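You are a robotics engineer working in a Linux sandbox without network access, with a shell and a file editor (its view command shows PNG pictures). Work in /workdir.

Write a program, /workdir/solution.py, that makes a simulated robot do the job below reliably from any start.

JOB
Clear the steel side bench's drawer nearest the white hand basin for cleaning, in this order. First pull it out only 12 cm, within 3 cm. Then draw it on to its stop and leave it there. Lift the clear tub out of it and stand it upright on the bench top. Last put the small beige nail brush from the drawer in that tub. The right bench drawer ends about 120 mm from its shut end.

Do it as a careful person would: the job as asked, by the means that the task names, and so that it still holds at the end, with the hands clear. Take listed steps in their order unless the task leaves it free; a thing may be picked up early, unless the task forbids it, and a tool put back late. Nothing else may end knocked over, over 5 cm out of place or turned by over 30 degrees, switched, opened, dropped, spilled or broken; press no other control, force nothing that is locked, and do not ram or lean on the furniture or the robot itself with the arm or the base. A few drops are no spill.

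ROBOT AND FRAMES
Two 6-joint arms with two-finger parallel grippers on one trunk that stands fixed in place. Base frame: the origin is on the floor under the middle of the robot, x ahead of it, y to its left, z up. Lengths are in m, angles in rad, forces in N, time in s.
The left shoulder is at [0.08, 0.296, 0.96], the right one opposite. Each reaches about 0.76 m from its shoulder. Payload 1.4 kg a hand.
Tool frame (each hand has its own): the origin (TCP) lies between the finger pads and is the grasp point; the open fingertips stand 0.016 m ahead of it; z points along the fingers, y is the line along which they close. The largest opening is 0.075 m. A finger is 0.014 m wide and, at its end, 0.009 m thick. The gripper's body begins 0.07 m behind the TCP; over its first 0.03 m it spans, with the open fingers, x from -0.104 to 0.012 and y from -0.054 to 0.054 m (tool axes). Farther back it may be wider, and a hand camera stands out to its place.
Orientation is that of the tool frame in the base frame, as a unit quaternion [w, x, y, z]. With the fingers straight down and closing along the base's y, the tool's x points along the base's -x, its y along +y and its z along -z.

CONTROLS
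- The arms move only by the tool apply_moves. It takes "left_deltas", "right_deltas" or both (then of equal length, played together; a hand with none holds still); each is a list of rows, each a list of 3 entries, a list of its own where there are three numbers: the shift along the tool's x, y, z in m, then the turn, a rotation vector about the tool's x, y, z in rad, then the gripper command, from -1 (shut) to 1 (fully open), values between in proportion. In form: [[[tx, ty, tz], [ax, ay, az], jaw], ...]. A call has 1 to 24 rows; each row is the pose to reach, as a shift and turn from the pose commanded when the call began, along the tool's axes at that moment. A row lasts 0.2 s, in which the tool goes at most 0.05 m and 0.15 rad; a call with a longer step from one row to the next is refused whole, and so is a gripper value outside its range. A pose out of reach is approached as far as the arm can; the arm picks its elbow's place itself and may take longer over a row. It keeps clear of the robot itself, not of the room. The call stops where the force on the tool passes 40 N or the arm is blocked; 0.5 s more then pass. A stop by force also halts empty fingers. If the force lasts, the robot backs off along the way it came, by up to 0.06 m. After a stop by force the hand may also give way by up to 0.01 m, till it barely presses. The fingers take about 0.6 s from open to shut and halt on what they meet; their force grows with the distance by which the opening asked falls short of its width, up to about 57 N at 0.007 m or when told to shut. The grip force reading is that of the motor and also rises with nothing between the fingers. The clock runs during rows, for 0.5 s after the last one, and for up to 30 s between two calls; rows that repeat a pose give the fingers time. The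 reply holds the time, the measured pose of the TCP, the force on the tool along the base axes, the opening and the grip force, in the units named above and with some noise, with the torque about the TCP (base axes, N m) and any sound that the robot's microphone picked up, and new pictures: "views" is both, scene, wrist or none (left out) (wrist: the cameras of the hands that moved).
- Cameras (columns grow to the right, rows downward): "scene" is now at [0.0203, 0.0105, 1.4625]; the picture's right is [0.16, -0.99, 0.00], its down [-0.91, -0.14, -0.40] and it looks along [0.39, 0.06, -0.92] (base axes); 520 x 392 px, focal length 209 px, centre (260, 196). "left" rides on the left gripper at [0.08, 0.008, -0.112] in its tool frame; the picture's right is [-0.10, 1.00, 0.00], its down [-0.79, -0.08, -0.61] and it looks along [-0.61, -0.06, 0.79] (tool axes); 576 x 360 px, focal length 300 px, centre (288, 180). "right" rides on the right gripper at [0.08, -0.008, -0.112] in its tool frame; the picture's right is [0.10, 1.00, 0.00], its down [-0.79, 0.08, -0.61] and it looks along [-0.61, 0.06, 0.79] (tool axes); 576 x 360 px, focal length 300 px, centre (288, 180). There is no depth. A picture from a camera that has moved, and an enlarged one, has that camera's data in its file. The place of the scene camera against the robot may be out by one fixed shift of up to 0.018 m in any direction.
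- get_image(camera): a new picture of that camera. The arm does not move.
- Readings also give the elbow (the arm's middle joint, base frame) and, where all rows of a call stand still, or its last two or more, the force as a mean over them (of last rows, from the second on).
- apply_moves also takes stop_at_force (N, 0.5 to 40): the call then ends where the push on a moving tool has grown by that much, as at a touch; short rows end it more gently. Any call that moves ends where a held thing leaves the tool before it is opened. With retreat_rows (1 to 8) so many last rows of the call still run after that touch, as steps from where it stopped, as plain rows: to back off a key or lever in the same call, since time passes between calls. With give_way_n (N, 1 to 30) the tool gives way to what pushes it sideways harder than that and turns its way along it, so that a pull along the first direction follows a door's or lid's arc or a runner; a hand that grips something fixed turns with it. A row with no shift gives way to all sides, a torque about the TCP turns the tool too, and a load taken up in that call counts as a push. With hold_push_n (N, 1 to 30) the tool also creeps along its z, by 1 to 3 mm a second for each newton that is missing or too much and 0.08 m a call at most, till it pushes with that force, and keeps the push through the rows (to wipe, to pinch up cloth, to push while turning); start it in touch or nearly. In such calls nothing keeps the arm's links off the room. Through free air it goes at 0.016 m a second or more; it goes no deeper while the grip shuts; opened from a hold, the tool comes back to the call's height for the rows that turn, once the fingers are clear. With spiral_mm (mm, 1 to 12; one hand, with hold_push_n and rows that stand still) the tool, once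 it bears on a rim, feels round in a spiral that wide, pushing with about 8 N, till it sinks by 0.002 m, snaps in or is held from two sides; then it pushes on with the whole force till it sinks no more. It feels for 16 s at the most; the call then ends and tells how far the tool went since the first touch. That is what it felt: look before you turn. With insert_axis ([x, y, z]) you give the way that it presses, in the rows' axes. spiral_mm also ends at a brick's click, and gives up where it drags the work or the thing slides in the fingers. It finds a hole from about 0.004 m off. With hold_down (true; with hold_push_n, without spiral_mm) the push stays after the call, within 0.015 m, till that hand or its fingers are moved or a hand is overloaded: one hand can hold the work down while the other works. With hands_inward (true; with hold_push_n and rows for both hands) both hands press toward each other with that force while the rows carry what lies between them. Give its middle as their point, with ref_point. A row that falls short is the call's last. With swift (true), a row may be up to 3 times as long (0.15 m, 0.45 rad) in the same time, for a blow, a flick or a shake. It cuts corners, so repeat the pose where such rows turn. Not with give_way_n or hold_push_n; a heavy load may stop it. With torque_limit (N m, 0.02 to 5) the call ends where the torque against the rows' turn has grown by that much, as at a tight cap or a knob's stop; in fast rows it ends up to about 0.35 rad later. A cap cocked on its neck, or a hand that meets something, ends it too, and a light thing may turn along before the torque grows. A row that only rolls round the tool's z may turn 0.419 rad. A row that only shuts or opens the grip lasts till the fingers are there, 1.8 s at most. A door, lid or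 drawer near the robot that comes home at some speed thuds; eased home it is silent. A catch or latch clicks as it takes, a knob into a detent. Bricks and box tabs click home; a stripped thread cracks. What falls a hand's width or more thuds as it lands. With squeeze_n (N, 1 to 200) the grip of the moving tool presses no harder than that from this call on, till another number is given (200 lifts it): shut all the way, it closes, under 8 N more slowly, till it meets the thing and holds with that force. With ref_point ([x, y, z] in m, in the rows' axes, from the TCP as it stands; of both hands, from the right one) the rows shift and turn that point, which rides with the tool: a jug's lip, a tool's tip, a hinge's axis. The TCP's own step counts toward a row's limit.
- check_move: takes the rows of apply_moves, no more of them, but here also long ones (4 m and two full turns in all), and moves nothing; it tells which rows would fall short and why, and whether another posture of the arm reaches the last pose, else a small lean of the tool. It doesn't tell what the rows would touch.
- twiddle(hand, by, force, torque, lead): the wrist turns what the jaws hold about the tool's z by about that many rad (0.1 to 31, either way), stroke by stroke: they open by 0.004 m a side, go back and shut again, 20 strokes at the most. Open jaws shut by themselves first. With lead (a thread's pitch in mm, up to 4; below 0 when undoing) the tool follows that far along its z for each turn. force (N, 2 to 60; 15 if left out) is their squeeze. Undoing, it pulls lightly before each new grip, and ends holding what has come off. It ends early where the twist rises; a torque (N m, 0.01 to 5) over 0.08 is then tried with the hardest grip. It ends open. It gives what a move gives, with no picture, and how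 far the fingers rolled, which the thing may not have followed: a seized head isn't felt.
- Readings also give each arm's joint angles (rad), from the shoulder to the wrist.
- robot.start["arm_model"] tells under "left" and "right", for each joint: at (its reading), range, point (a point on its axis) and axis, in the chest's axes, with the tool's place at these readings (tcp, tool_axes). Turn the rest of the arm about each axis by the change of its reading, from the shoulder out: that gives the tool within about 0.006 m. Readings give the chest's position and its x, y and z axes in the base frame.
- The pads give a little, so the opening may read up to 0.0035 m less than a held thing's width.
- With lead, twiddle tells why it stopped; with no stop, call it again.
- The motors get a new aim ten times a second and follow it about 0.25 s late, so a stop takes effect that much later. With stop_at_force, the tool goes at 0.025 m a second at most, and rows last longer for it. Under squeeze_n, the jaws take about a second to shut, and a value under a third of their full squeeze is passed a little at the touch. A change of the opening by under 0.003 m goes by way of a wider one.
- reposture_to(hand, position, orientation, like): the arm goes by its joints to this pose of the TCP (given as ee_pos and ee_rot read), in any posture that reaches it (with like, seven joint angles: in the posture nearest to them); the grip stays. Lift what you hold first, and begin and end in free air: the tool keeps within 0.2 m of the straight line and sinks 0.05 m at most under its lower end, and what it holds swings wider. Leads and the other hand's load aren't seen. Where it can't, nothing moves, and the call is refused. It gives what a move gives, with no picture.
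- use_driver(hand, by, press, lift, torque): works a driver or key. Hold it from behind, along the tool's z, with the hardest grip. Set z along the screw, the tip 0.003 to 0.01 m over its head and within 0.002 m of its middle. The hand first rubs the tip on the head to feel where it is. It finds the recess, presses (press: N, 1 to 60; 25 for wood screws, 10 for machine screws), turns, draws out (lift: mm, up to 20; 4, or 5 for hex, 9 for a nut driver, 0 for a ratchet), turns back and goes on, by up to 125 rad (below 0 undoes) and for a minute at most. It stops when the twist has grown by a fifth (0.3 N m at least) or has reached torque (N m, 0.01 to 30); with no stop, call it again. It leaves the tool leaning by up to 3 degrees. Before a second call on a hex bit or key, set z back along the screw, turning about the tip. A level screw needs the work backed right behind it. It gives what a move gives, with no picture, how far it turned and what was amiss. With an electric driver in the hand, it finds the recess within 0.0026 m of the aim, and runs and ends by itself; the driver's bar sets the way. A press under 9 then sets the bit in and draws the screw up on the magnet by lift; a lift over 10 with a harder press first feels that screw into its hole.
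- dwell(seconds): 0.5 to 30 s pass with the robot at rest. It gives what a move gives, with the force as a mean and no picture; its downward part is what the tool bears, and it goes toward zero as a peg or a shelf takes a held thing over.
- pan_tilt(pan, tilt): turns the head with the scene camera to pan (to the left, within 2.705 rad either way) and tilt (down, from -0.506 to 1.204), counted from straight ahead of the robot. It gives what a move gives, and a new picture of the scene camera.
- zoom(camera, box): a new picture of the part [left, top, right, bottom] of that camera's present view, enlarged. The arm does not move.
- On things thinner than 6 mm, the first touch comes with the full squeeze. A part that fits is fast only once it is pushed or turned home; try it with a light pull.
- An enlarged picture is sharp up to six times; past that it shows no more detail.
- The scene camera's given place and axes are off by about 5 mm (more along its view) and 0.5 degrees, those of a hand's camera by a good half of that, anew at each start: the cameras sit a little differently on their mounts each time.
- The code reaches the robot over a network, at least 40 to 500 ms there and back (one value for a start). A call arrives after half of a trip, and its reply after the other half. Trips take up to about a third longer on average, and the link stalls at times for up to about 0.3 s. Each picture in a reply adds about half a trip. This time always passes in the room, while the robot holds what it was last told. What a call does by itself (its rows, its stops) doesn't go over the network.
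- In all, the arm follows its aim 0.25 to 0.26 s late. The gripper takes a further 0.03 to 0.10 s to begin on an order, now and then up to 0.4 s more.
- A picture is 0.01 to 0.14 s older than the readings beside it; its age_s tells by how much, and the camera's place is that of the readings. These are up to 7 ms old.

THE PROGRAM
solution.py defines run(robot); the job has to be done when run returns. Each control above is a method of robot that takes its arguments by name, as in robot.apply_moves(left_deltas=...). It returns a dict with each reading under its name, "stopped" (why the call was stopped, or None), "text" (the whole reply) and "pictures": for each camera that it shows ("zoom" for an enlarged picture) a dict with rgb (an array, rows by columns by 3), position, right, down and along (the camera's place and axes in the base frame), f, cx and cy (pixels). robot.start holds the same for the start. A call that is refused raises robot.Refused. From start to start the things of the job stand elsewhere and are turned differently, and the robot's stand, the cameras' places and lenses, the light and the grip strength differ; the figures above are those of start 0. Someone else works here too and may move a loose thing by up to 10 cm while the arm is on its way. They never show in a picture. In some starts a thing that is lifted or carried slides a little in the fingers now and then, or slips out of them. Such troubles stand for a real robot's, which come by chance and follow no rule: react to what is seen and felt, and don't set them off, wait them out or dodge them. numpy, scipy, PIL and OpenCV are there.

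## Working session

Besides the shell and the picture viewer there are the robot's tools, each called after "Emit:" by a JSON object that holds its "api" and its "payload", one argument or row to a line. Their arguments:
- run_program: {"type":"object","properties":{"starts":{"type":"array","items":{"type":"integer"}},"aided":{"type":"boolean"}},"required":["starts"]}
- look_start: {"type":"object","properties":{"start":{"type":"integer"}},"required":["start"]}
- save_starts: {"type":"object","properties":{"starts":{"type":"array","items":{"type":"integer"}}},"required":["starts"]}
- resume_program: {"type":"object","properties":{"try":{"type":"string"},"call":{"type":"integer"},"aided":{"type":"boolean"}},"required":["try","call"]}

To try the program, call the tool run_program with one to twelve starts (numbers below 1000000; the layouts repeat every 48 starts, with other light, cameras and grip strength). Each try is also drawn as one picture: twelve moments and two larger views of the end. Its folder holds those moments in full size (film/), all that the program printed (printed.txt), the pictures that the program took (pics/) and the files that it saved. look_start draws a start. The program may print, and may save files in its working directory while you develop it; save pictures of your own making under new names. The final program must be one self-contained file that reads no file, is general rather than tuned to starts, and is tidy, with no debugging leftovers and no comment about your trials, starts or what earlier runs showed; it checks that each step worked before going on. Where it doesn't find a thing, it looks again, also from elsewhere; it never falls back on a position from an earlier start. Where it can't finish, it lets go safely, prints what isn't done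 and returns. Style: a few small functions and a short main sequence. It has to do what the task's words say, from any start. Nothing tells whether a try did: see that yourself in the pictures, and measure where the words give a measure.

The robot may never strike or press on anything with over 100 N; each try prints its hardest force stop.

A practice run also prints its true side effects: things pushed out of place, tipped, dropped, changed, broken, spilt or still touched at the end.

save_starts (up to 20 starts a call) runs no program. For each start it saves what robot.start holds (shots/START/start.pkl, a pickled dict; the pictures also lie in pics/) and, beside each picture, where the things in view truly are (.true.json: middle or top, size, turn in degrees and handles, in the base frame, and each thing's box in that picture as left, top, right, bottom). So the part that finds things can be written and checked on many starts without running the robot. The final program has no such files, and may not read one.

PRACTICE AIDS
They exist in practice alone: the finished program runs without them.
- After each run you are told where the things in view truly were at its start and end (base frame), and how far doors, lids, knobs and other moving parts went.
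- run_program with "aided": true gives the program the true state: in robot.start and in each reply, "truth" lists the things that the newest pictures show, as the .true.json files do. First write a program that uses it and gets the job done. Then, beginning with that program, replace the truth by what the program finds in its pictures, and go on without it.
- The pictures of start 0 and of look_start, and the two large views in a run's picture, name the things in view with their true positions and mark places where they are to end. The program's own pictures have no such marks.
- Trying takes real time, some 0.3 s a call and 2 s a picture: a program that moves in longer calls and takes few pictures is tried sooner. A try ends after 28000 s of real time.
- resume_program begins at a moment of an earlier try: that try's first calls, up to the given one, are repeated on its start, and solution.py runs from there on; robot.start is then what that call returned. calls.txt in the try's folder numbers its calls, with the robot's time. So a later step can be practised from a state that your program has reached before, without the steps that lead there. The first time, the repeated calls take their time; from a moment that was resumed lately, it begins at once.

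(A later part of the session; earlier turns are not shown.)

```bash
cd /workdir; ls; wc -l src/*.py; cat src/a_base.py src/b_chain.py
```

```text
__pycache__
dev
pics
runs
shots
solution.py
src
src_v1
start0
view
  339 src/a_base.py
   55 src/b_chain.py
   96 src/c_find.py
  277 src/d_arm.py
  199 src/e_plan.py
  204 src/f_steps.py
 1170 total
"""Open the side bench's right drawer in two pulls, stand its tub on the bench, put its nail brush in the tub.

Places are given in the bench's frame: u along its front to the right, v into it, z up from the floor,
with the origin under the handle of the shut drawer. Every picture is first matched to the bench's
edges, which corrects the camera's pose and, for a hand's camera, the pose that the arm reports.
"""
from collections import namedtuple
from contextlib import suppress

import cv2
import numpy as np
from scipy.spatial.transform import Rotation

U, V, UP = np.eye(3)
RANDOM = np.random.default_rng(0)

TOP, APRON, EDGE, FACE, END = 0.860, 0.820, 0.012, 0.035, 0.239
HANDLE, FLOOR, WALL, PANEL = 0.747, 0.682, 0.785, 0.816
FIRST_PULL, TRAVEL = 0.12, 0.36
TUB = np.array([0.088, 0.081])
TUB_HEIGHT, TUB_CORNER, FLANGE, DRAFT = 0.100, 0.035, 0.014, 0.010
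BRUSH = np.array([0.0475, 0.018])
BRUSH_HEIGHT = 0.034


class Failed(Exception):
    """A step that could not be completed."""


def require(condition, complaint):
    if not condition:
        raise Failed(complaint)


# ---------------------------------------------------------------- geometry

def norm(x):
    return np.linalg.norm(x, axis=-1)


def unit(x):
    return x / np.maximum(norm(x), 1e-9)[..., None]


def dot(a, b):
    return (a * b).sum(-1)


def turn(vector):
    vector = np.asarray(vector, float)
    return Rotation.from_rotvec(vector.reshape(-1, 3)).as_matrix().reshape(vector.shape + (3,))


def turn_of(matrix):
    return Rotation.from_matrix(matrix.reshape(-1, 3, 3)).as_rotvec().reshape(matrix.shape[:-1])


def about(axis, angle):
    return turn(np.multiply.outer(angle, axis))


def apply(matrix, vector):
    return (matrix @ np.asarray(vector)[..., None])[..., 0]


def stack(*columns):
    return np.stack(np.broadcast_arrays(*columns), -1)


def grid(*axes):
    return np.stack(np.meshgrid(*axes, indexing="ij"), -1).reshape(-1, len(axes))


def wrap(angle, period=2 * np.pi):
    return (angle + period / 2) % period - period / 2


class Pose:
    """A place and axes, or a batch of them."""

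    def __init__(self, place=(0, 0, 0), axes=np.eye(3)):
        self.place, self.axes = np.asarray(place, float), axes

    def __matmul__(self, other):
        return Pose(self.place + apply(self.axes, other.place), self.axes @ other.axes)

    def __add__(self, shift):
        return Pose(self.place + shift, self.axes)

    def __getitem__(self, index):
        return Pose(self.place[index], self.axes[index])

    def inverse(self):
        axes = self.axes.swapaxes(-1, -2)
        return Pose(-apply(axes, self.place), axes)

    def back(self, distance):
        return self + -distance * self.axes[..., 2]

    def points(self, local):
        return self.place[..., None, :] + local @ self.axes.swapaxes(-1, -2)

    def offset(self, other):
        """The shift and the turn that lead to the other pose."""
        return other.place - self.place, turn_of(other.axes @ self.axes.swapaxes(-1, -2))

    def moved(self, shift, twist):
        return Pose(self.place + shift, turn(twist) @ self.axes)

    def line(self, other, parts):
        """Poses at these fractions of the straight way to the other pose."""
        shift, twist = np.broadcast_arrays(*self.offset(other))
        return self.moved(np.multiply.outer(parts, shift), np.multiply.outer(parts, twist))


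def outline(half, corner, count):
    """Points and outward normals round a rectangle with rounded corners."""
    quarter = [(half[0], y, 0.0) for y in np.linspace(0, half[1] - corner, count)[:-1]]
    for angle in np.linspace(0, np.pi / 2, count):
        quarter.append((*(half - corner + corner * np.array([np.cos(angle), np.sin(angle)])), angle))
    quarter += [(x, half[1], np.pi / 2) for x in np.linspace(half[0] - corner, 0, count)[1:]]
    x, y, angle = np.array(quarter).T
    flips = grid([1, -1], [1, -1], [0])[:, None]
    return (stack(x, y, 0) * flips).reshape(-1, 3), (stack(np.cos(angle), np.sin(angle), 0) * flips).reshape(-1, 3)


# ---------------------------------------------------------------- pictures and the bench's edges

class View:
    """A picture with its camera's place and axes."""

    def __init__(self, picture, frame=Pose()):
        self.rgb = np.ascontiguousarray(picture["rgb"])
        self.focal, self.centre = picture["f"], np.array([picture["cx"], picture["cy"]]) - 0.5
        axes = Rotation.from_matrix(stack(picture["right"], picture["down"], picture["along"])).as_matrix()
        self.place, self.axes = (np.array(picture["position"]) - frame.place) @ frame.axes, frame.axes.T @ axes
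        self.seen = np.ones(self.rgb.shape[:2], np.uint8)

    def pixel(self, points):
        local = (points - self.place) @ self.axes
        return self.centre + self.focal * local[..., :2] / np.maximum(local[..., 2:], 1e-3)

    def ray(self, pixels):
        flat = (pixels - self.centre) / self.focal
        return unit(stack(flat[..., 0], flat[..., 1], 1.0) @ self.axes.T)

    def hide(self, centres, radii):
        """Marks what lies behind these balls as unseen."""
        depths = (centres - self.place) @ self.axes[:, 2]
        for pixel, radius, depth in zip(self.pixel(centres), radii, depths):
            if depth > 0.03:
                cv2.circle(self.seen, pixel.astype(int).tolist(), int(self.focal * radius / depth), 0, -1)

    def segments(self, shortest):
        """The rays through both ends of each straight edge, and the edges' lengths in pixels."""
        grey = cv2.createCLAHE(3.0, (4, 4)).apply(cv2.cvtColor(self.rgb, cv2.COLOR_RGB2GRAY))
        found = cv2.createLineSegmentDetector().detect(grey)[0]
        ends = np.zeros((0, 2, 2)) if found is None else found.reshape(-1, 2, 2).astype(float)
        lengths = norm(ends[:, 0] - ends[:, 1])
        column, row = np.clip(ends.mean(1), 0, np.array(grey.shape[::-1]) - 1).astype(int).T
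        keep = (lengths > shortest) & (self.seen[row, column] > 0)
        return self.ray(ends[keep]), lengths[keep]

    def plan(self, low, high, z, cell):
        """The picture redrawn on the level plane at z: cell centres, colours, and which cells were seen."""
        u, v = np.meshgrid(np.arange(low[0], high[0], cell), np.arange(low[1], high[1], cell))
        points = stack(u, v, z)
        pixels = self.pixel(points).astype(np.float32)
        blur = 0.4 * cell * self.focal / norm(points.mean((0, 1)) - self.place)
        colours = cv2.remap(cv2.GaussianBlur(self.rgb, (0, 0), max(blur, 0.4)), pixels, None, cv2.INTER_LINEAR)
        return points, colours.astype(np.float32), cv2.remap(self.seen, pixels, None, cv2.INTER_NEAREST) > 0


def solids(out):
    """The bench and its drawer as boxes: the top, the case, then the drawer's front, floor and two sides."""
    face = FACE - out
    return np.array([[(-2, EDGE, APRON), (END, 0.63, TOP)], [(-2, FACE, 0.653), (-0.2, 0.63, TOP)],
                     [(-0.2, face, 0.663), (0.2, face + 0.011, PANEL)], [(-0.186, face, 0.674), (0.186, 0.63, FLOOR)],
                     [(-0.186, face, 0.674), (-0.178, 0.63, WALL)], [(0.178, face, 0.674), (0.186, 0.63, WALL)]])


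def in_sight(eye, points, out):
    """Which points the bench and its drawer do not hide from a place."""
    sight, clear = points - eye + 1e-9, np.ones(points.shape[:-1], bool)
    for low, high in solids(out):
        first, second = (low + 0.002 - eye) / sight, (high - 0.002 - eye) / sight
        enters, leaves = np.minimum(first, second).max(-1), np.maximum(first, second).min(-1)
        clear &= (enters > leaves) | (enters > 1 - 0.004 / norm(sight)) | (leaves < 0)
    return clear


def front_edges(eye, out):
    """The edges of the drawer's front and handle."""
    face, bar = FACE - out, np.array([0, -out, HANDLE])
    edges = [[(-0.2, face, 0.663), (0.2, face, 0.663)]] + [[(u, face, 0.663), (u, face, PANEL)] for u in (-0.199, 0.199)]
    edges += [[(-0.2, v, PANEL), (0.2, v, PANEL)] for v in (face, face + 0.011) if out > 0.05]
    return edges + [[bar + side - 0.055 * U, bar + side + 0.055 * U]
                    for side in np.outer([-0.005, 0.005], unit(np.cross(U, bar - eye)))]


def visible_edges(eye, out):
    """The parts of the bench's and the drawer's straight edges that show from a place."""
    edges = [[(-0.9, v, z), (END, v, z)] for v, z in ((EDGE, TOP), (EDGE, APRON), (0.033, 0.653))]
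    edges += [[(u, v, 0.25), (u, v, z)] for u, v, z in ((END, EDGE, APRON), (0.2, 0.014, APRON), (0.2, 0.054, 0.64))]
    edges += [[(-0.6, FACE, 0.663), (-0.2, FACE, 0.663)], [(-0.205, FACE, 0.663), (-0.205, FACE, PANEL)],
              [(-0.9, 0.041, TOP), (0.208, 0.041, TOP)], [(0.208, 0.041, TOP), (0.208, 0.62, TOP)], [(END, EDGE, TOP), (END, 0.62, TOP)]]
    if out > 0.05:
        back = FACE + 0.016 - out
        edges += [[(side * u, back, z), (side * u, 0.1, z)] for u, z in ((0.183, WALL), (0.178, FLOOR), (0.184, 0.674)) for side in (-1, 1)]
        edges += [[(-0.178, back, z), (0.178, back, z)] for z in (FLOOR, WALL)]
        edges += [[(u, back, FLOOR), (u, back, WALL)] for u in (-0.178, 0.178)]
    lines = np.linspace(*np.array(edges + front_edges(eye, out)).swapaxes(0, 1), 40, axis=1)
    return np.array([line[shows][[0, -1]] for line, shows in zip(lines, in_sight(eye, lines, out)) if shows.sum() > 5])


def agreement(rays, edges, places, angle, metres):
    """How well each segment lies on each edge, seen from each camera place: (places, edges, segments), 0 to 1."""
    first, last = (unit(edges[:, end] - places[:, None]).astype(np.float32) for end in (0, 1))
    rays = rays.astype(np.float32)
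    normals, middles = unit(np.cross(first, last)), rays.mean(1).T
    within = (np.cross(normals, first) @ middles > 0) & (np.cross(last, normals) @ middles > 0)
    off = np.maximum(np.abs(normals @ rays[:, 0].T), np.abs(normals @ rays[:, 1].T))
    slack = angle + metres / norm(np.cross(edges[:, 0] - places.mean(0), unit(edges[:, 1] - edges[:, 0])))
    return within * np.maximum(0, 1 - (off / slack[:, None].astype(np.float32)) ** 2)


def support(rays, lengths, edges, places, angle, metres):
    """How much of the edges the picture shows from each camera place."""
    square = np.abs(unit(np.cross(rays[:, 0], rays[:, 1]))).min(1) < 0.04
    parts = np.array_split(places, 1 + len(places) // 500)
    covered = np.concatenate([agreement(rays[square], edges, part, angle, metres) @ lengths[square] for part in parts])
    return np.sqrt(covered).sum(1)


def squareness(rays, lengths, turns):
    """How much of the segments runs along the frame's axes after each of these turns of the camera."""
    off = np.abs(unit(np.cross(rays[:, 0], rays[:, 1])) @ turn(-turns))
    off = np.minimum(np.minimum(off[..., 0], off[..., 1]), off[..., 2])
    return np.maximum(0, 1 - (off / 0.025) ** 2) @ lengths


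def lever(axes, pivots, point):
    """The shift of a point and the turn that come of small turns about these axes and of a shift."""
    return np.block([[np.cross(axes, point - pivots).T, np.eye(3)], [axes.T, np.zeros((3, 3))]])


class Match:
    """One picture's segments against the edges; the camera's error acts on its pose through a lever matrix."""

    def __init__(self, view, edges, effect):
        self.view, self.edges, self.shift, self.twist = view, edges, effect[:3], effect[3:]
        self.rays, self.lengths = view.segments(25)

    def solve(self, prior, spread):
        """The best error near a prior one: its support in the picture, the error and its covariance."""
        if len(self.rays) < 6:
            return 0.0, prior, spread
        steps = grid(*[np.linspace(-3, 3, 15)] * 3)
        steps = steps[norm(steps) < 3.3]
        tried = prior + steps @ self._span(self.twist, spread)
        error = tried[squareness(self.rays, self.lengths, tried @ self.twist.T).argmax()]
        for _ in range(4):
            error, left = self._refine(error, prior, spread, [self._directions])
        tried = error + steps @ self._span(self.shift, left)
        error = tried[(self._support(error, tried, 0.0035) - 1.5 * dot(steps, steps)).argmax()]
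        for _ in range(5):
            error, left = self._refine(error, prior, spread, [self._directions, self._offsets])
        return self._support(error, error[None], 0.0015)[0], error, left

    @staticmethod
    def _span(effect, spread):
        return np.linalg.solve(np.linalg.cholesky(effect @ spread @ effect.T), effect @ spread)

    def _turned(self, error):
        return self.rays @ turn(self.twist @ error).T

    def _support(self, error, tried, metres):
        places = self.view.place + tried @ self.shift.T
        return support(self._turned(error), self.lengths, self.edges, places, 2 / self.view.focal, metres)

    def _refine(self, error, prior, spread, terms):
        off, slope, weight = (np.concatenate(part) for part in zip(*(term(error) for term in terms)))
        left = np.linalg.inv(np.linalg.inv(spread) + slope.T @ (slope * weight[:, None]))
        return error - left @ (slope.T @ (weight * off) + np.linalg.solve(spread, error - prior)), left

    def _directions(self, error):
        rays = self._turned(error)
        normals = unit(np.cross(rays[:, 0], rays[:, 1]))
        along = np.eye(3)[np.abs(normals).argmin(1)]
        off = dot(normals, along)
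        return off, np.cross(normals, along) @ self.twist, (self.lengths / 0.8 / (1 + (off / 0.008) ** 2)) ** 2

    def _offsets(self, error):
        rays, place = self._turned(error), self.view.place + self.shift @ error
        fit = agreement(rays, self.edges, place[None], 3 / self.view.focal, 0.0025)[0]
        edge, segment = np.nonzero((fit > 0) & (fit == fit.max(0)))
        direction, middle = unit(self.edges[edge, 1] - self.edges[edge, 0]), unit(rays[segment].mean(1))
        normals = np.cross(self.edges[edge, 0] - place, direction)
        sight = middle * (norm(normals) / norm(np.cross(middle, direction)))[:, None]
        normals, share = unit(normals), fit[edge, segment] * self.lengths[segment]
        weight = share / (60 + np.bincount(edge, share, len(self.edges))[edge]) / 0.0015 ** 2
        return dot(normals, sight), normals @ self.shift + np.cross(sight, normals) @ self.twist, weight


class Correction:
    """Running estimate of a camera's error: small turns about given axes, then a shift."""

    def __init__(self, degrees, metres, drift):
        self.first = np.diag(np.square(np.r_[np.radians(degrees), [metres] * 3]))
        self.drift = drift ** 2 * self.first
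        self.error, self.spread = np.zeros(len(self.first)), self.first

    def register(self, view, axes, pivots, out):
        """Moves the view's camera to where the edges fit, and returns how much of them the picture shows."""
        match = Match(view, visible_edges(view.place, out), lever(axes, pivots, view.place))
        held, afresh = match.solve(self.error, self.spread + self.drift), match.solve(0 * self.error, self.first)
        shown, error, spread = afresh if afresh[0] > max(1.15 * held[0], 95) else held
        if shown > 25:
            self.error, self.spread = error, spread
        view.place, view.axes = view.place + match.shift @ self.error, turn(match.twist @ self.error) @ view.axes
        return shown


def bench_in(view):
    """How well the picture shows the bench with its drawer shut, and the bench's frame in the view's frame."""
    rays, lengths = view.segments(15)
    if len(rays) < 6:
        return 0.0, Pose()
    yaws = np.radians(np.arange(0, 90, 0.5))
    yaw = yaws[squareness(rays, lengths, stack(0, 0, yaws)).argmax()]
    best = 0.0, Pose()
    for axes in about(UP, -yaw + np.arange(4) * np.pi / 2):
        places = grid(np.arange(-1.1, 0.4, 0.008), np.arange(-0.9, -0.25, 0.008), [view.place[2]])
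        places = places[unit(HANDLE * UP - places) @ (view.axes[:, 2] @ axes) > 0.7]
        if len(places):
            score = support(rays @ axes, lengths, visible_edges(places.mean(0), 0.0), places, 0.012, 0.0)
            if score.max() > best[0]:
                best = score.max(), Pose(view.place - axes @ places[score.argmax()], axes)
    return best


# ---------------------------------------------------------------- kinematics

class Chain:
    """One arm's six joints, in the bench's frame: a turret, three pitch joints, the wrist's yaw and its roll."""

    def __init__(self, model, chest):
        self.live = [i for i, axis in enumerate(model["axis"]) if any(axis)]
        self.at, self.limits = np.array(model["at"])[self.live], np.array(model["range"])[self.live]
        self.axes = apply(chest.axes, unit(np.array(model["axis"])[self.live]))
        self.pivots = chest.points(np.array(model["point"])[self.live])
        self.tool = chest @ Pose(model["tcp"], Rotation.from_matrix(np.array(model["tool_axes"]).T).as_matrix())
        side, ahead, fingers = self.axes[1], np.cross(self.axes[1], UP), self.tool.axes[:, 2]
        wrist = self.pivots[5] + self.axes[5] * dot(self.pivots[4] - self.pivots[5], self.axes[5])
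        self.wrist = (wrist - self.tool.place) @ self.tool.axes
        self.shoulder = np.array([dot(self.pivots[1] - self.pivots[0], ahead), self.pivots[1, 2]])
        self.links = norm(np.cross(np.diff([*self.pivots[1:4], wrist], axis=0), side))
        self.signs = np.sign([self.axes[0, 2], 1, 1, 1, np.cross(self.axes[4], fingers) @ side, self.axes[5] @ fingers])
        self.zero = self._angles(self.tool.place, self.tool.axes)[0]

    def forward(self, joints):
        """The tool's pose, and each joint's axis and pivot."""
        link, axes, pivots = Pose(), [], []
        for i, (axis, pivot) in enumerate(zip(self.axes, self.pivots)):
            axes.append(link.axes @ axis)
            pivots.append(link.place + link.axes @ pivot)
            step = about(axis, joints[..., i] - self.at[i])
            link = link @ Pose(pivot - step @ pivot, step)
        return link @ self.tool, np.stack(np.broadcast_arrays(*axes)), np.stack(np.broadcast_arrays(*pivots))

    def inverse(self, pose):
        """The joint angles for a pose, the reach to spare in metres, and points along the arm."""
        angles, spare, bones = self._angles(pose.place, pose.axes)
        middle = self.limits.mean(1)
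        return middle + wrap(self.at + self.signs * (angles - self.zero) - middle), spare, bones

    def _angles(self, place, axes):
        upper, fore, hand = self.links
        wrist = place + axes @ self.wrist
        ahead = unit((wrist - self.pivots[0]) * [1, 1, 0])
        side, fingers = np.cross(UP, ahead), axes[..., 2]
        yaw = np.arcsin(np.clip(dot(fingers, side), -1, 1))
        link = unit(fingers - np.sin(yaw)[..., None] * side)
        level = np.cos(yaw)[..., None] * side - np.sin(yaw)[..., None] * link
        shoulder = self.pivots[0] * [1, 1, 0] + self.shoulder[0] * ahead + self.shoulder[1] * UP
        chord = wrist - hand * link - shoulder
        span = norm(chord)
        bend = np.arccos(np.clip((span ** 2 - upper ** 2 - fore ** 2) / (2 * upper * fore), -1, 1))
        lift = np.arctan2(dot(chord, ahead), chord[..., 2]) - np.arctan2(fore * np.sin(bend), upper + fore * np.cos(bend))
        pitch = np.arctan2(dot(link, ahead), link[..., 2]) - lift - bend
        roll = np.arctan2(dot(axes[..., 0], level), dot(axes[..., 1], level))
        elbow = shoulder + upper * (np.sin(lift)[..., None] * ahead + np.cos(lift)[..., None] * UP)
        bones = np.stack([wrist, *(elbow + part * (shoulder + chord - elbow) for part in (1, 0.75, 0.5, 0.25, 0))], -2)
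        return stack(np.arctan2(ahead[..., 1], ahead[..., 0]), lift, bend, pitch, yaw, roll), upper + fore - span, bones
```

```bash
cd /workdir; cat src/c_find.py src/d_arm.py
```

```text
# ---------------------------------------------------------------- finding the things

def fit_outline(points, image, seen, contour, normals, contrast):
    """Slides and turns a contour over a plan: how well its seen part lies on edges, and its pose there."""
    cell, seen = points[0, 1, 0] - points[0, 0, 0], cv2.erode(seen.astype(np.float32), np.ones((5, 5)))
    slopes = np.dstack(np.gradient(cv2.GaussianBlur(image, (0, 0), 1.0))[::-1])
    layers = np.dstack([slopes * (seen / (contrast + norm(slopes)))[..., None], seen])
    reach = int(norm(contour).max() / cell) + 2
    best = -1.0, Pose()
    for axes in about(UP, np.radians(np.arange(0, 180, 3))):
        kernel = np.zeros((2 * reach + 1, 2 * reach + 1, 3), np.float32)
        column, row, _ = (np.rint(contour @ axes.T / cell).astype(int) + reach).T
        np.add.at(kernel, (row, column), (UP - normals @ axes.T) / len(contour))
        along_u, along_v, share = (cv2.filter2D(layers[..., i], -1, kernel[..., i], borderType=cv2.BORDER_CONSTANT) for i in range(3))
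        score = (along_u + along_v) / np.sqrt(np.maximum(share, 0.4))
        if score.max() > best[0]:
            best = score.max(), Pose(points.reshape(-1, 3)[score.argmax()], axes)
    return best


def level_plan(view, floor, height):
    """The plan of the open drawer or of the bench top's right part, at a height above its floor."""
    low, high = ((-0.185, -0.315), (0.185, 0.12)) if floor < WALL else ((-0.3, -0.05), (0.3, 0.45))
    points, colours, seen = view.plan(low, high, floor + height, 0.002)
    return points, colours, seen & in_sight(view.place, points, TRAVEL)


def tub_in(view, floor):
    """The upright tub on this floor, by its pale flange: the score and the pose of its foot."""
    height = TUB_HEIGHT - 0.004
    points, colours, seen = level_plan(view, floor, height)
    outer, normals = outline(TUB, TUB_CORNER, 14)
    score, rim = fit_outline(points, np.log(colours.mean(2) + 10), seen, np.r_[outer, outer - FLANGE * normals],
                             np.r_[normals, -normals], 0.02)
    return score, rim + -height * UP


def woodiness(colours, seen):
    """How near each cell's colour is to pale wood, 0 to 1, allowing for the camera's colour cast."""
    balanced = (colours + 5) / np.median(colours[seen] + 5, 0) if seen.any() else colours + 5
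    red, green, blue = np.moveaxis(balanced / balanced.sum(2, keepdims=True), 2, 0)
    return np.clip((red - blue - 0.05) / 0.08, 0, 1) * (green > blue) * (red - green > 0.12 * (red - blue))


def brush_in(view, floor):
    """The brush on this floor, by its wooden back: the score and the pose of its foot."""
    height = BRUSH_HEIGHT - 0.004
    points, colours, seen = level_plan(view, floor, height)
    wood = cv2.GaussianBlur(woodiness(colours, seen).astype(np.float32), (0, 0), 1.0)
    score, back = fit_outline(points, wood, seen, *outline(BRUSH, 0.012, 8), 0.08)
    return score, back + -height * UP


def drawer_in(view):
    """How well the picture shows the front of the drawer standing out, and how far it does."""
    rays, lengths = view.segments(25)
    outs = np.arange(0.052, TRAVEL + 0.02, 0.002)
    fronts = np.array(front_edges(view.place, TRAVEL))
    shown = support(rays, lengths, fronts, view.place - np.outer(TRAVEL - outs, V), 2.5 / view.focal, 0.0)
    return shown.max(), outs[shown.argmax()]


class Clutter:
    """What stands on the bench top: everything there that is not plain steel."""

    CELL, LOW, HIGH, HEIGHT = 0.004, (-0.62, -0.1), (0.36, 0.62), 0.10

    def __init__(self, view):
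        points, colours, seen = view.plan(self.LOW, self.HIGH, TOP, self.CELL)
        smooth = cv2.GaussianBlur(np.log(colours + 10), (0, 0), 1.0)
        rough = np.hypot(*np.gradient(smooth, axis=(0, 1))).max(2) > 0.018
        sheet = (points[..., 1] > 0.056) & (points[..., 0] < 0.19)
        plain = cv2.morphologyEx((sheet & seen & ~rough).astype(np.uint8), cv2.MORPH_OPEN, self._disc(0.02))
        labels = cv2.connectedComponents(plain)[1]
        main = np.bincount(labels[(points[..., 0] > -0.2) & (points[..., 1] < 0.25)], minlength=2)[1:].argmax() + 1
        covered = cv2.morphologyEx((sheet & (labels != main)).astype(np.uint8), cv2.MORPH_OPEN, self._disc(0.008))
        scales = (view.place[2] - TOP) / (view.place[2] - TOP - np.linspace(0, self.HEIGHT, 12))
        tall = cv2.dilate(covered, self._disc(0.03)) & self._scaled(covered, view.place, scales[-1])
        behind = np.max([self._scaled(tall, view.place, 1 / scale) for scale in scales], 0)
        self.taken = tall | (covered & (1 - cv2.dilate(behind, self._disc(0.008))))
        self.room = self.CELL * (cv2.distanceTransform(1 - self.taken, cv2.DIST_L2, 5)
                                 - cv2.distanceTransform(self.taken, cv2.DIST_L2, 5))

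    def _disc(self, radius):
        return cv2.getStructuringElement(cv2.MORPH_ELLIPSE, (2 * round(radius / self.CELL) + 1,) * 2)

    def _scaled(self, mask, eye, scale):
        column, row = (1 - scale) * (eye[:2] - self.LOW) / self.CELL
        return cv2.warpAffine(mask, np.array([[scale, 0, column], [0, scale, row]]), mask.shape[::-1],
                              flags=cv2.INTER_NEAREST | cv2.WARP_INVERSE_MAP)

    def gap(self, points):
        cells = np.clip((points[..., :2] - self.LOW) / self.CELL, 0, np.array(self.room.shape[::-1]) - 1).astype(int)
        return np.maximum(self.room[cells[..., 1], cells[..., 0]], points[..., 2] - TOP - self.HEIGHT - 0.01)


# ---------------------------------------------------------------- what must not touch

def hand_balls(opening):
    """Balls that fill a hand, as rows of centre and radius in the tool's frame."""
    finger = [(0, 0.011, 0.006), (-0.002, -0.003, 0.007), (-0.002, -0.02, 0.009), (-0.018, -0.010, 0.007),
              (-0.036, -0.024, 0.009), (-0.004, -0.04, 0.011), (-0.03, -0.045, 0.012), (-0.058, -0.038, 0.011),
              (-0.083, -0.053, 0.012), (-0.002, -0.066, 0.013), (-0.045, -0.068, 0.013), (-0.088, -0.07, 0.013)]
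    balls = [(x, side * (opening / 2 + radius), z, radius) for x, z, radius in finger for side in (-1, 1)]
    balls += [(x, y, -0.075, 0.014) for x in (-0.09, -0.002) for y in (-0.028, 0, 0.028)]
    balls += [(-0.044, 0, -0.1, 0.034), (-0.044, 0, -0.135, 0.034), (0.04, 0, -0.1, 0.014), (0.085, 0, -0.12, 0.026)]
    return np.array(balls)


def box_gap(points, low, high):
    beyond = [np.maximum(low[i] - points[..., i], points[..., i] - high[i]) for i in range(3)]
    outside = np.sqrt(sum(np.maximum(part, 0) ** 2 for part in beyond))
    return outside + np.minimum(np.maximum(np.maximum(beyond[0], beyond[1]), beyond[2]), 0)


def beyond_flange(local):
    """How far points in the tub's frame lie outside its outline, seen from above."""
    corner = np.abs(local[..., :2]) - TUB + TUB_CORNER
    return norm(np.maximum(corner, 0)) + np.minimum(corner.max(-1), 0) - TUB_CORNER


def tub_gap(points, tub):
    local = tub.inverse().points(points)
    outside, above = beyond_flange(local), local[..., 2] - TUB_HEIGHT
    wall = np.hypot(outside + FLANGE - DRAFT * np.minimum(above, 0) / TUB_HEIGHT, np.maximum(above, 0))
    return np.minimum(wall, np.hypot(np.maximum(np.abs(outside + FLANGE / 2) - FLANGE / 2, 0), above))


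class Room:
    """What is known of the surroundings: the drawer's travel, the things on the bench top, the tub's pose."""

    def __init__(self, bench):
        self.bench, self.out, self.clutter, self.tub = bench, 0.0, None, None

    def gap(self, points, out=None, tub=None):
        """The distance from each point to the nearest obstacle, with the drawer or the tub elsewhere if given."""
        face, tub = FACE - (self.out if out is None else out), tub or self.tub
        top, _, front, floor, *sides = solids(FACE - face)
        boxes = [top + [0 * UP, 0.12 * UP * (self.clutter is None)], front, floor - 0.016 * UP, *sides,
                 ((-2, FACE, 0), (END, 1, TOP - 0.02)), ((-0.47, -0.006, 0.74), (-0.34, 1, 0.76)), ((END + 0.2, -2, 0), (2, 2, 2))]
        gaps = [box_gap(points, *box) for box in boxes]
        gaps += [box_gap(self.bench.points(points), (-0.3, -corner[1], 0), corner) for corner in ((0.16, 0.4, 0.89), (0.12, 0.36, 1.04))]
        if out is None:
            gaps.append(box_gap(points, (-0.065, face - 0.043, HANDLE - 0.006), (0.065, face, HANDLE + 0.006)))
        if self.clutter:
            gaps.append(self.clutter.gap(points))
        if tub:
            gaps.append(tub_gap(points, tub) + 0.006)
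        return np.min(gaps, 0)


def shortfall(value, wish):
    """A cost: none where the value meets the wish, 5 where it is zero, and steeply more below."""
    return 5 * np.maximum(0, 1 - value / wish) ** 3


def search(cost, ranges, count=2000):
    """The least cost for parameters within these ranges, and those parameters."""
    low, high = np.array(ranges, float).T
    tried = RANDOM.uniform(low, high, (count, len(low)))
    for spread in (0.15, 0.1, 0.06, 0.035, 0.02, 0.01):
        best = tried[np.argsort(cost(*tried.T))[:25]]
        near = np.repeat(best, count // 100, 0)
        tried = np.r_[best, np.clip(near + RANDOM.normal(size=near.shape) * spread * (high - low), low, high)]
    costs = cost(*tried.T)
    return costs.min(), tried[costs.argmin()]


# ---------------------------------------------------------------- the robot

class Arm:
    """One arm, moved by true poses in the bench's frame."""

    REST = np.array([-0.5, -0.5, 2.1, 0.5, np.pi / 2, 0])
    RADII = np.array([0.05, 0.05, 0.04, 0.04, 0.04, 0.05])

    def __init__(self, robot, side, room):
        self.robot, self.side, self.room, self.base = robot, side, room, room.bench.inverse()
        self.chain = Chain(robot.start["arm_model"][side], self.base @ Pose(robot.start["chest position"]))
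        self.correction = Correction([0.7, 1.0, 1.0, 3.5, 2, 4], 0.008, 0.2)
        self._read(robot.start)
        self.aim, self.opening, self.opened = self.reading, 0.075, 0.075
        self.trail, self.sag, self.load = None, 0.0, np.zeros((0, 4))

    @property
    def pose(self):
        return self.reading.moved(*self._error(self.reading))

    def bearing(self, point):
        offset = point - self.chain.pivots[0]
        return np.arctan2(offset[..., 1], offset[..., 0])

    def distance(self, point):
        return norm((point - self.chain.pivots[0])[..., :2])

    @property
    def busy(self):
        """Whether the fingers are shut or the hand is down among things."""
        return self.opening == 0 or self.pose.place[2] < TOP + 0.12

    def balls(self, pose, balls):
        """The centres and radii of these balls on the tool and of those that fill the arm."""
        centres = np.concatenate([pose.points(balls[:, :3]), self.chain.inverse(pose)[2]], -2)
        return centres, np.r_[balls[:, 3], self.RADII]

    def cost(self, pose, balls, wish=0.02, **changes):
        """How far each pose falls short of being well within reach and clear of the room."""
        joints, spare, _ = self.chain.inverse(pose + -self.correction.error[6:])
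        joints = joints - self.correction.error[:6]
        play = np.minimum(joints - self.chain.limits[:, 0], self.chain.limits[:, 1] - joints).min(-1)
        centres, radii = self.balls(pose, balls)
        clearance = (self.room.gap(centres.astype(np.float32), **changes) - radii).min(-1)
        return shortfall(clearance, wish) + shortfall(spare, 0.025) + shortfall(play, 0.2)

    def look(self):
        """A picture from the hand, matched to the bench; this also corrects the arm's pose."""
        view = View(self.robot.get_image(camera=self.side)["pictures"][self.side], self.room.bench)
        balls = np.r_[hand_balls(self.width)[:-2], self.load]
        view.hide(self.reading.points(balls[:, :3]), 1.3 * balls[:, 3])
        self.correction.register(view, *self.chain.forward(self.joints)[1:], self.room.out)
        return view

    def move(self, target, step=0.012, within=None):
        """Goes straight to a pose and, if a tolerance is given, makes up for the joints' trailing."""
        for _ in range(4):
            self._glide(self.aim.moved(*self.reading.offset(self._reading_at(target))), step)
            if within is None or norm(self.pose.place - target.place) < within:
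                return
            lag = self.aim.place - self.reading.place - self.sag * UP
            require(norm(lag) < 0.03 + 0.6 * self.sag, "the hand met something on its way")

    def settle(self, target):
        """Goes softly to a pose without making up for anything, so that what the hand bears comes to rest."""
        self._glide(self._reading_at(target), 0.01)

    def travel(self, target):
        """Goes to a pose by the joints, on a bow that keeps clear of the room and, with a load, near the straight way."""
        first, last = self.chain.inverse(self.aim)[0], self.chain.inverse(self._reading_at(target))[0]
        balls, start = np.r_[hand_balls(max(self.width, self.opening)), self.load], self.pose

        def path(bow, count):
            parts = np.linspace(0, 1, count + 1)[1:].reshape((-1,) + (1,) * bow.ndim)
            return first + parts * (last - first) + np.sin(np.pi * parts) * bow

        def cost(*bow):
            poses = self.chain.forward(path(stack(*bow), 14) + self.correction.error[:6])[0] + self.correction.error[6:]
            aside = norm(np.cross(poses.place - start.place, unit(target.place - start.place))).max(0)
            return self.cost(poses[:-1], balls, 0.05).sum(0) + norm(stack(*bow)) + 8 * len(self.load) * aside

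        bow = search(cost, [(-0.7, 0.7)] * 6, 400)[1]
        fine = self.chain.forward(path(bow, 100))[0]
        shifts, twists = fine[:-1].offset(fine[1:])
        count = 2 + int(100 * max(norm(shifts).max() / 0.035, norm(twists).max() / 0.11))
        self._play(self.chain.forward(path(bow, count))[0])

    def rest(self):
        if norm(self.joints - self.REST) > 0.3:
            self.travel(self.chain.forward(self.REST)[0])

    def take(self, least, most, what):
        """Shuts the fingers on something of about this width."""
        self.opened = self.opening
        self._grip(0.0)
        require(least < self.width < most, f"the fingers missed {what}")

    def lift(self, sag=0.0):
        """Takes up what the fingers hold, allowing for the arm's sag, and keeps the way from here."""
        self.trail, self.sag = [], sag
        self._glide(self.aim + (sag + 0.014) * UP, 0.012)

    def release(self, opening):
        """Eases off, then opens the fingers."""
        self.trail, self.sag, self.load = None, 0.0, self.load[:0]
        self._glide(self.reading, 0.012)
        self._grip(opening)

    def let_go(self):
        """Takes back what it still carries, the way it came, and withdraws from whatever it is at."""
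        trail, self.trail = self.trail, None
        for part in reversed(trail if trail and self.width > 0.008 else []):
            self._glide(part[-1], 0.012)
            self._play(part[::-1])
        self.release(self.opening or self.opened)
        self.move(hover(self.pose))

    def _grip(self, opening):
        self.opening = opening
        self._play(self.aim.line(self.aim, np.zeros(5)))

    def _glide(self, aim, step):
        shift, twist = self.aim.offset(aim)
        count = 1 + int(1.5 * max(norm(shift) / step, norm(twist) / (4 * step)))
        self._play(self.aim.line(aim, (1 - np.cos(np.linspace(0, np.pi, count + 1)[1:])) / 2))

    def _error(self, reading):
        _, axes, pivots = self.chain.forward(self.chain.inverse(reading)[0])
        return np.split(lever(axes, pivots, reading.place) @ self.correction.error, 2)

    def _reading_at(self, target):
        reading = target
        for _ in range(3):
            reading = target.moved(*np.negative(self._error(reading)))
        return reading

    def _read(self, reply):
        axes = Rotation.from_quat(np.roll(reply[self.side + "_ee_rot"], -1)).as_matrix()
        self.reading = self.base @ Pose(reply[self.side + "_ee_pos"], axes)
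        self.joints = np.array(reply[self.side + "_joint angles"])[self.chain.live]
        self.width = reply[self.side + "_width"]

    def _play(self, poses):
        jaw = float(np.clip(self.opening / 0.0375 - 1, -1, 1))
        for first in range(0, len(poses.place), 24):
            part = poses[first:first + 24]
            steps = self.aim.inverse() @ part
            rows = [[shift, twist, jaw] for shift, twist in zip(steps.place.tolist(), turn_of(steps.axes).tolist())]
            reply = self.robot.apply_moves(**{self.side + "_deltas": rows})
            self._read(reply)
            self.aim = self.reading if reply["stopped"] or "out of reach" in reply["text"] else part[-1]
            require(not reply["stopped"], f"the {self.side} arm was stopped ({reply['stopped']})")
            if self.trail is not None:
                self.trail.append(part)


class Head:
    """The scene camera, turned to the drawer and left there."""

    def __init__(self, robot):
        self.robot, self.picture = robot, robot.start["pictures"]["scene"]
        self.correction = Correction([0.6] * 3, 0.012, 0.03)

    def find_bench(self):
        """The bench's frame in the base frame."""
        for pan in (None, 0.0, 0.5, -0.5, 1.0, -1.0):
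            if pan is not None:
                self._turn(pan, 0.8)
            shown, bench = bench_in(View(self.picture))
            if shown > 40:
                x, y, z = bench.place + HANDLE * UP - self.picture["position"]
                self._turn(np.arctan2(y, x), min(np.arctan2(-z, np.hypot(x, y)), 1.2))
                picture = self._enlarged(bench, HANDLE * UP, 0.36)
                shown, bench = bench_in(View(picture))
                view = View(picture, bench)
                if shown > 80 and self._register(view, 0.0) > 60:
                    bench = bench @ Pose(-self.correction.error[3:] * [1, 1, 0])
                    self.correction.error[3:5] = 0
                    return bench
        raise Failed("the bench and its drawer were not found")

    def look(self, room, arms, point, radius):
        """An enlarged picture round a point, matched to the bench, with the arms marked as hiding what lies behind."""
        view = View(self._enlarged(room.bench, point, radius), room.bench)
        self._register(view, room.out)
        for arm in arms:
            centres, radii = arm.balls(arm.pose, np.r_[hand_balls(arm.width), arm.load])
            view.hide(centres, radii + 0.008)
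        return view

    def _turn(self, pan, tilt):
        self.picture = self.robot.pan_tilt(pan=float(pan), tilt=float(tilt))["pictures"]["scene"]

    def _register(self, view, out):
        return self.correction.register(view, np.eye(3), np.tile(view.place, (3, 1)), out)

    def _enlarged(self, bench, point, radius):
        wide = View(self.picture, bench)
        size = np.array(wide.rgb.shape[1::-1])
        half = size / 2 * min(1, 2 * wide.focal * radius / norm(point - wide.place) / size[0])
        centre = np.clip(wide.pixel(point), half, size - half)
        box = np.r_[centre - half, centre + half].astype(int).tolist()
        return self.robot.zoom(camera="scene", box=box)["pictures"]["zoom"]
```

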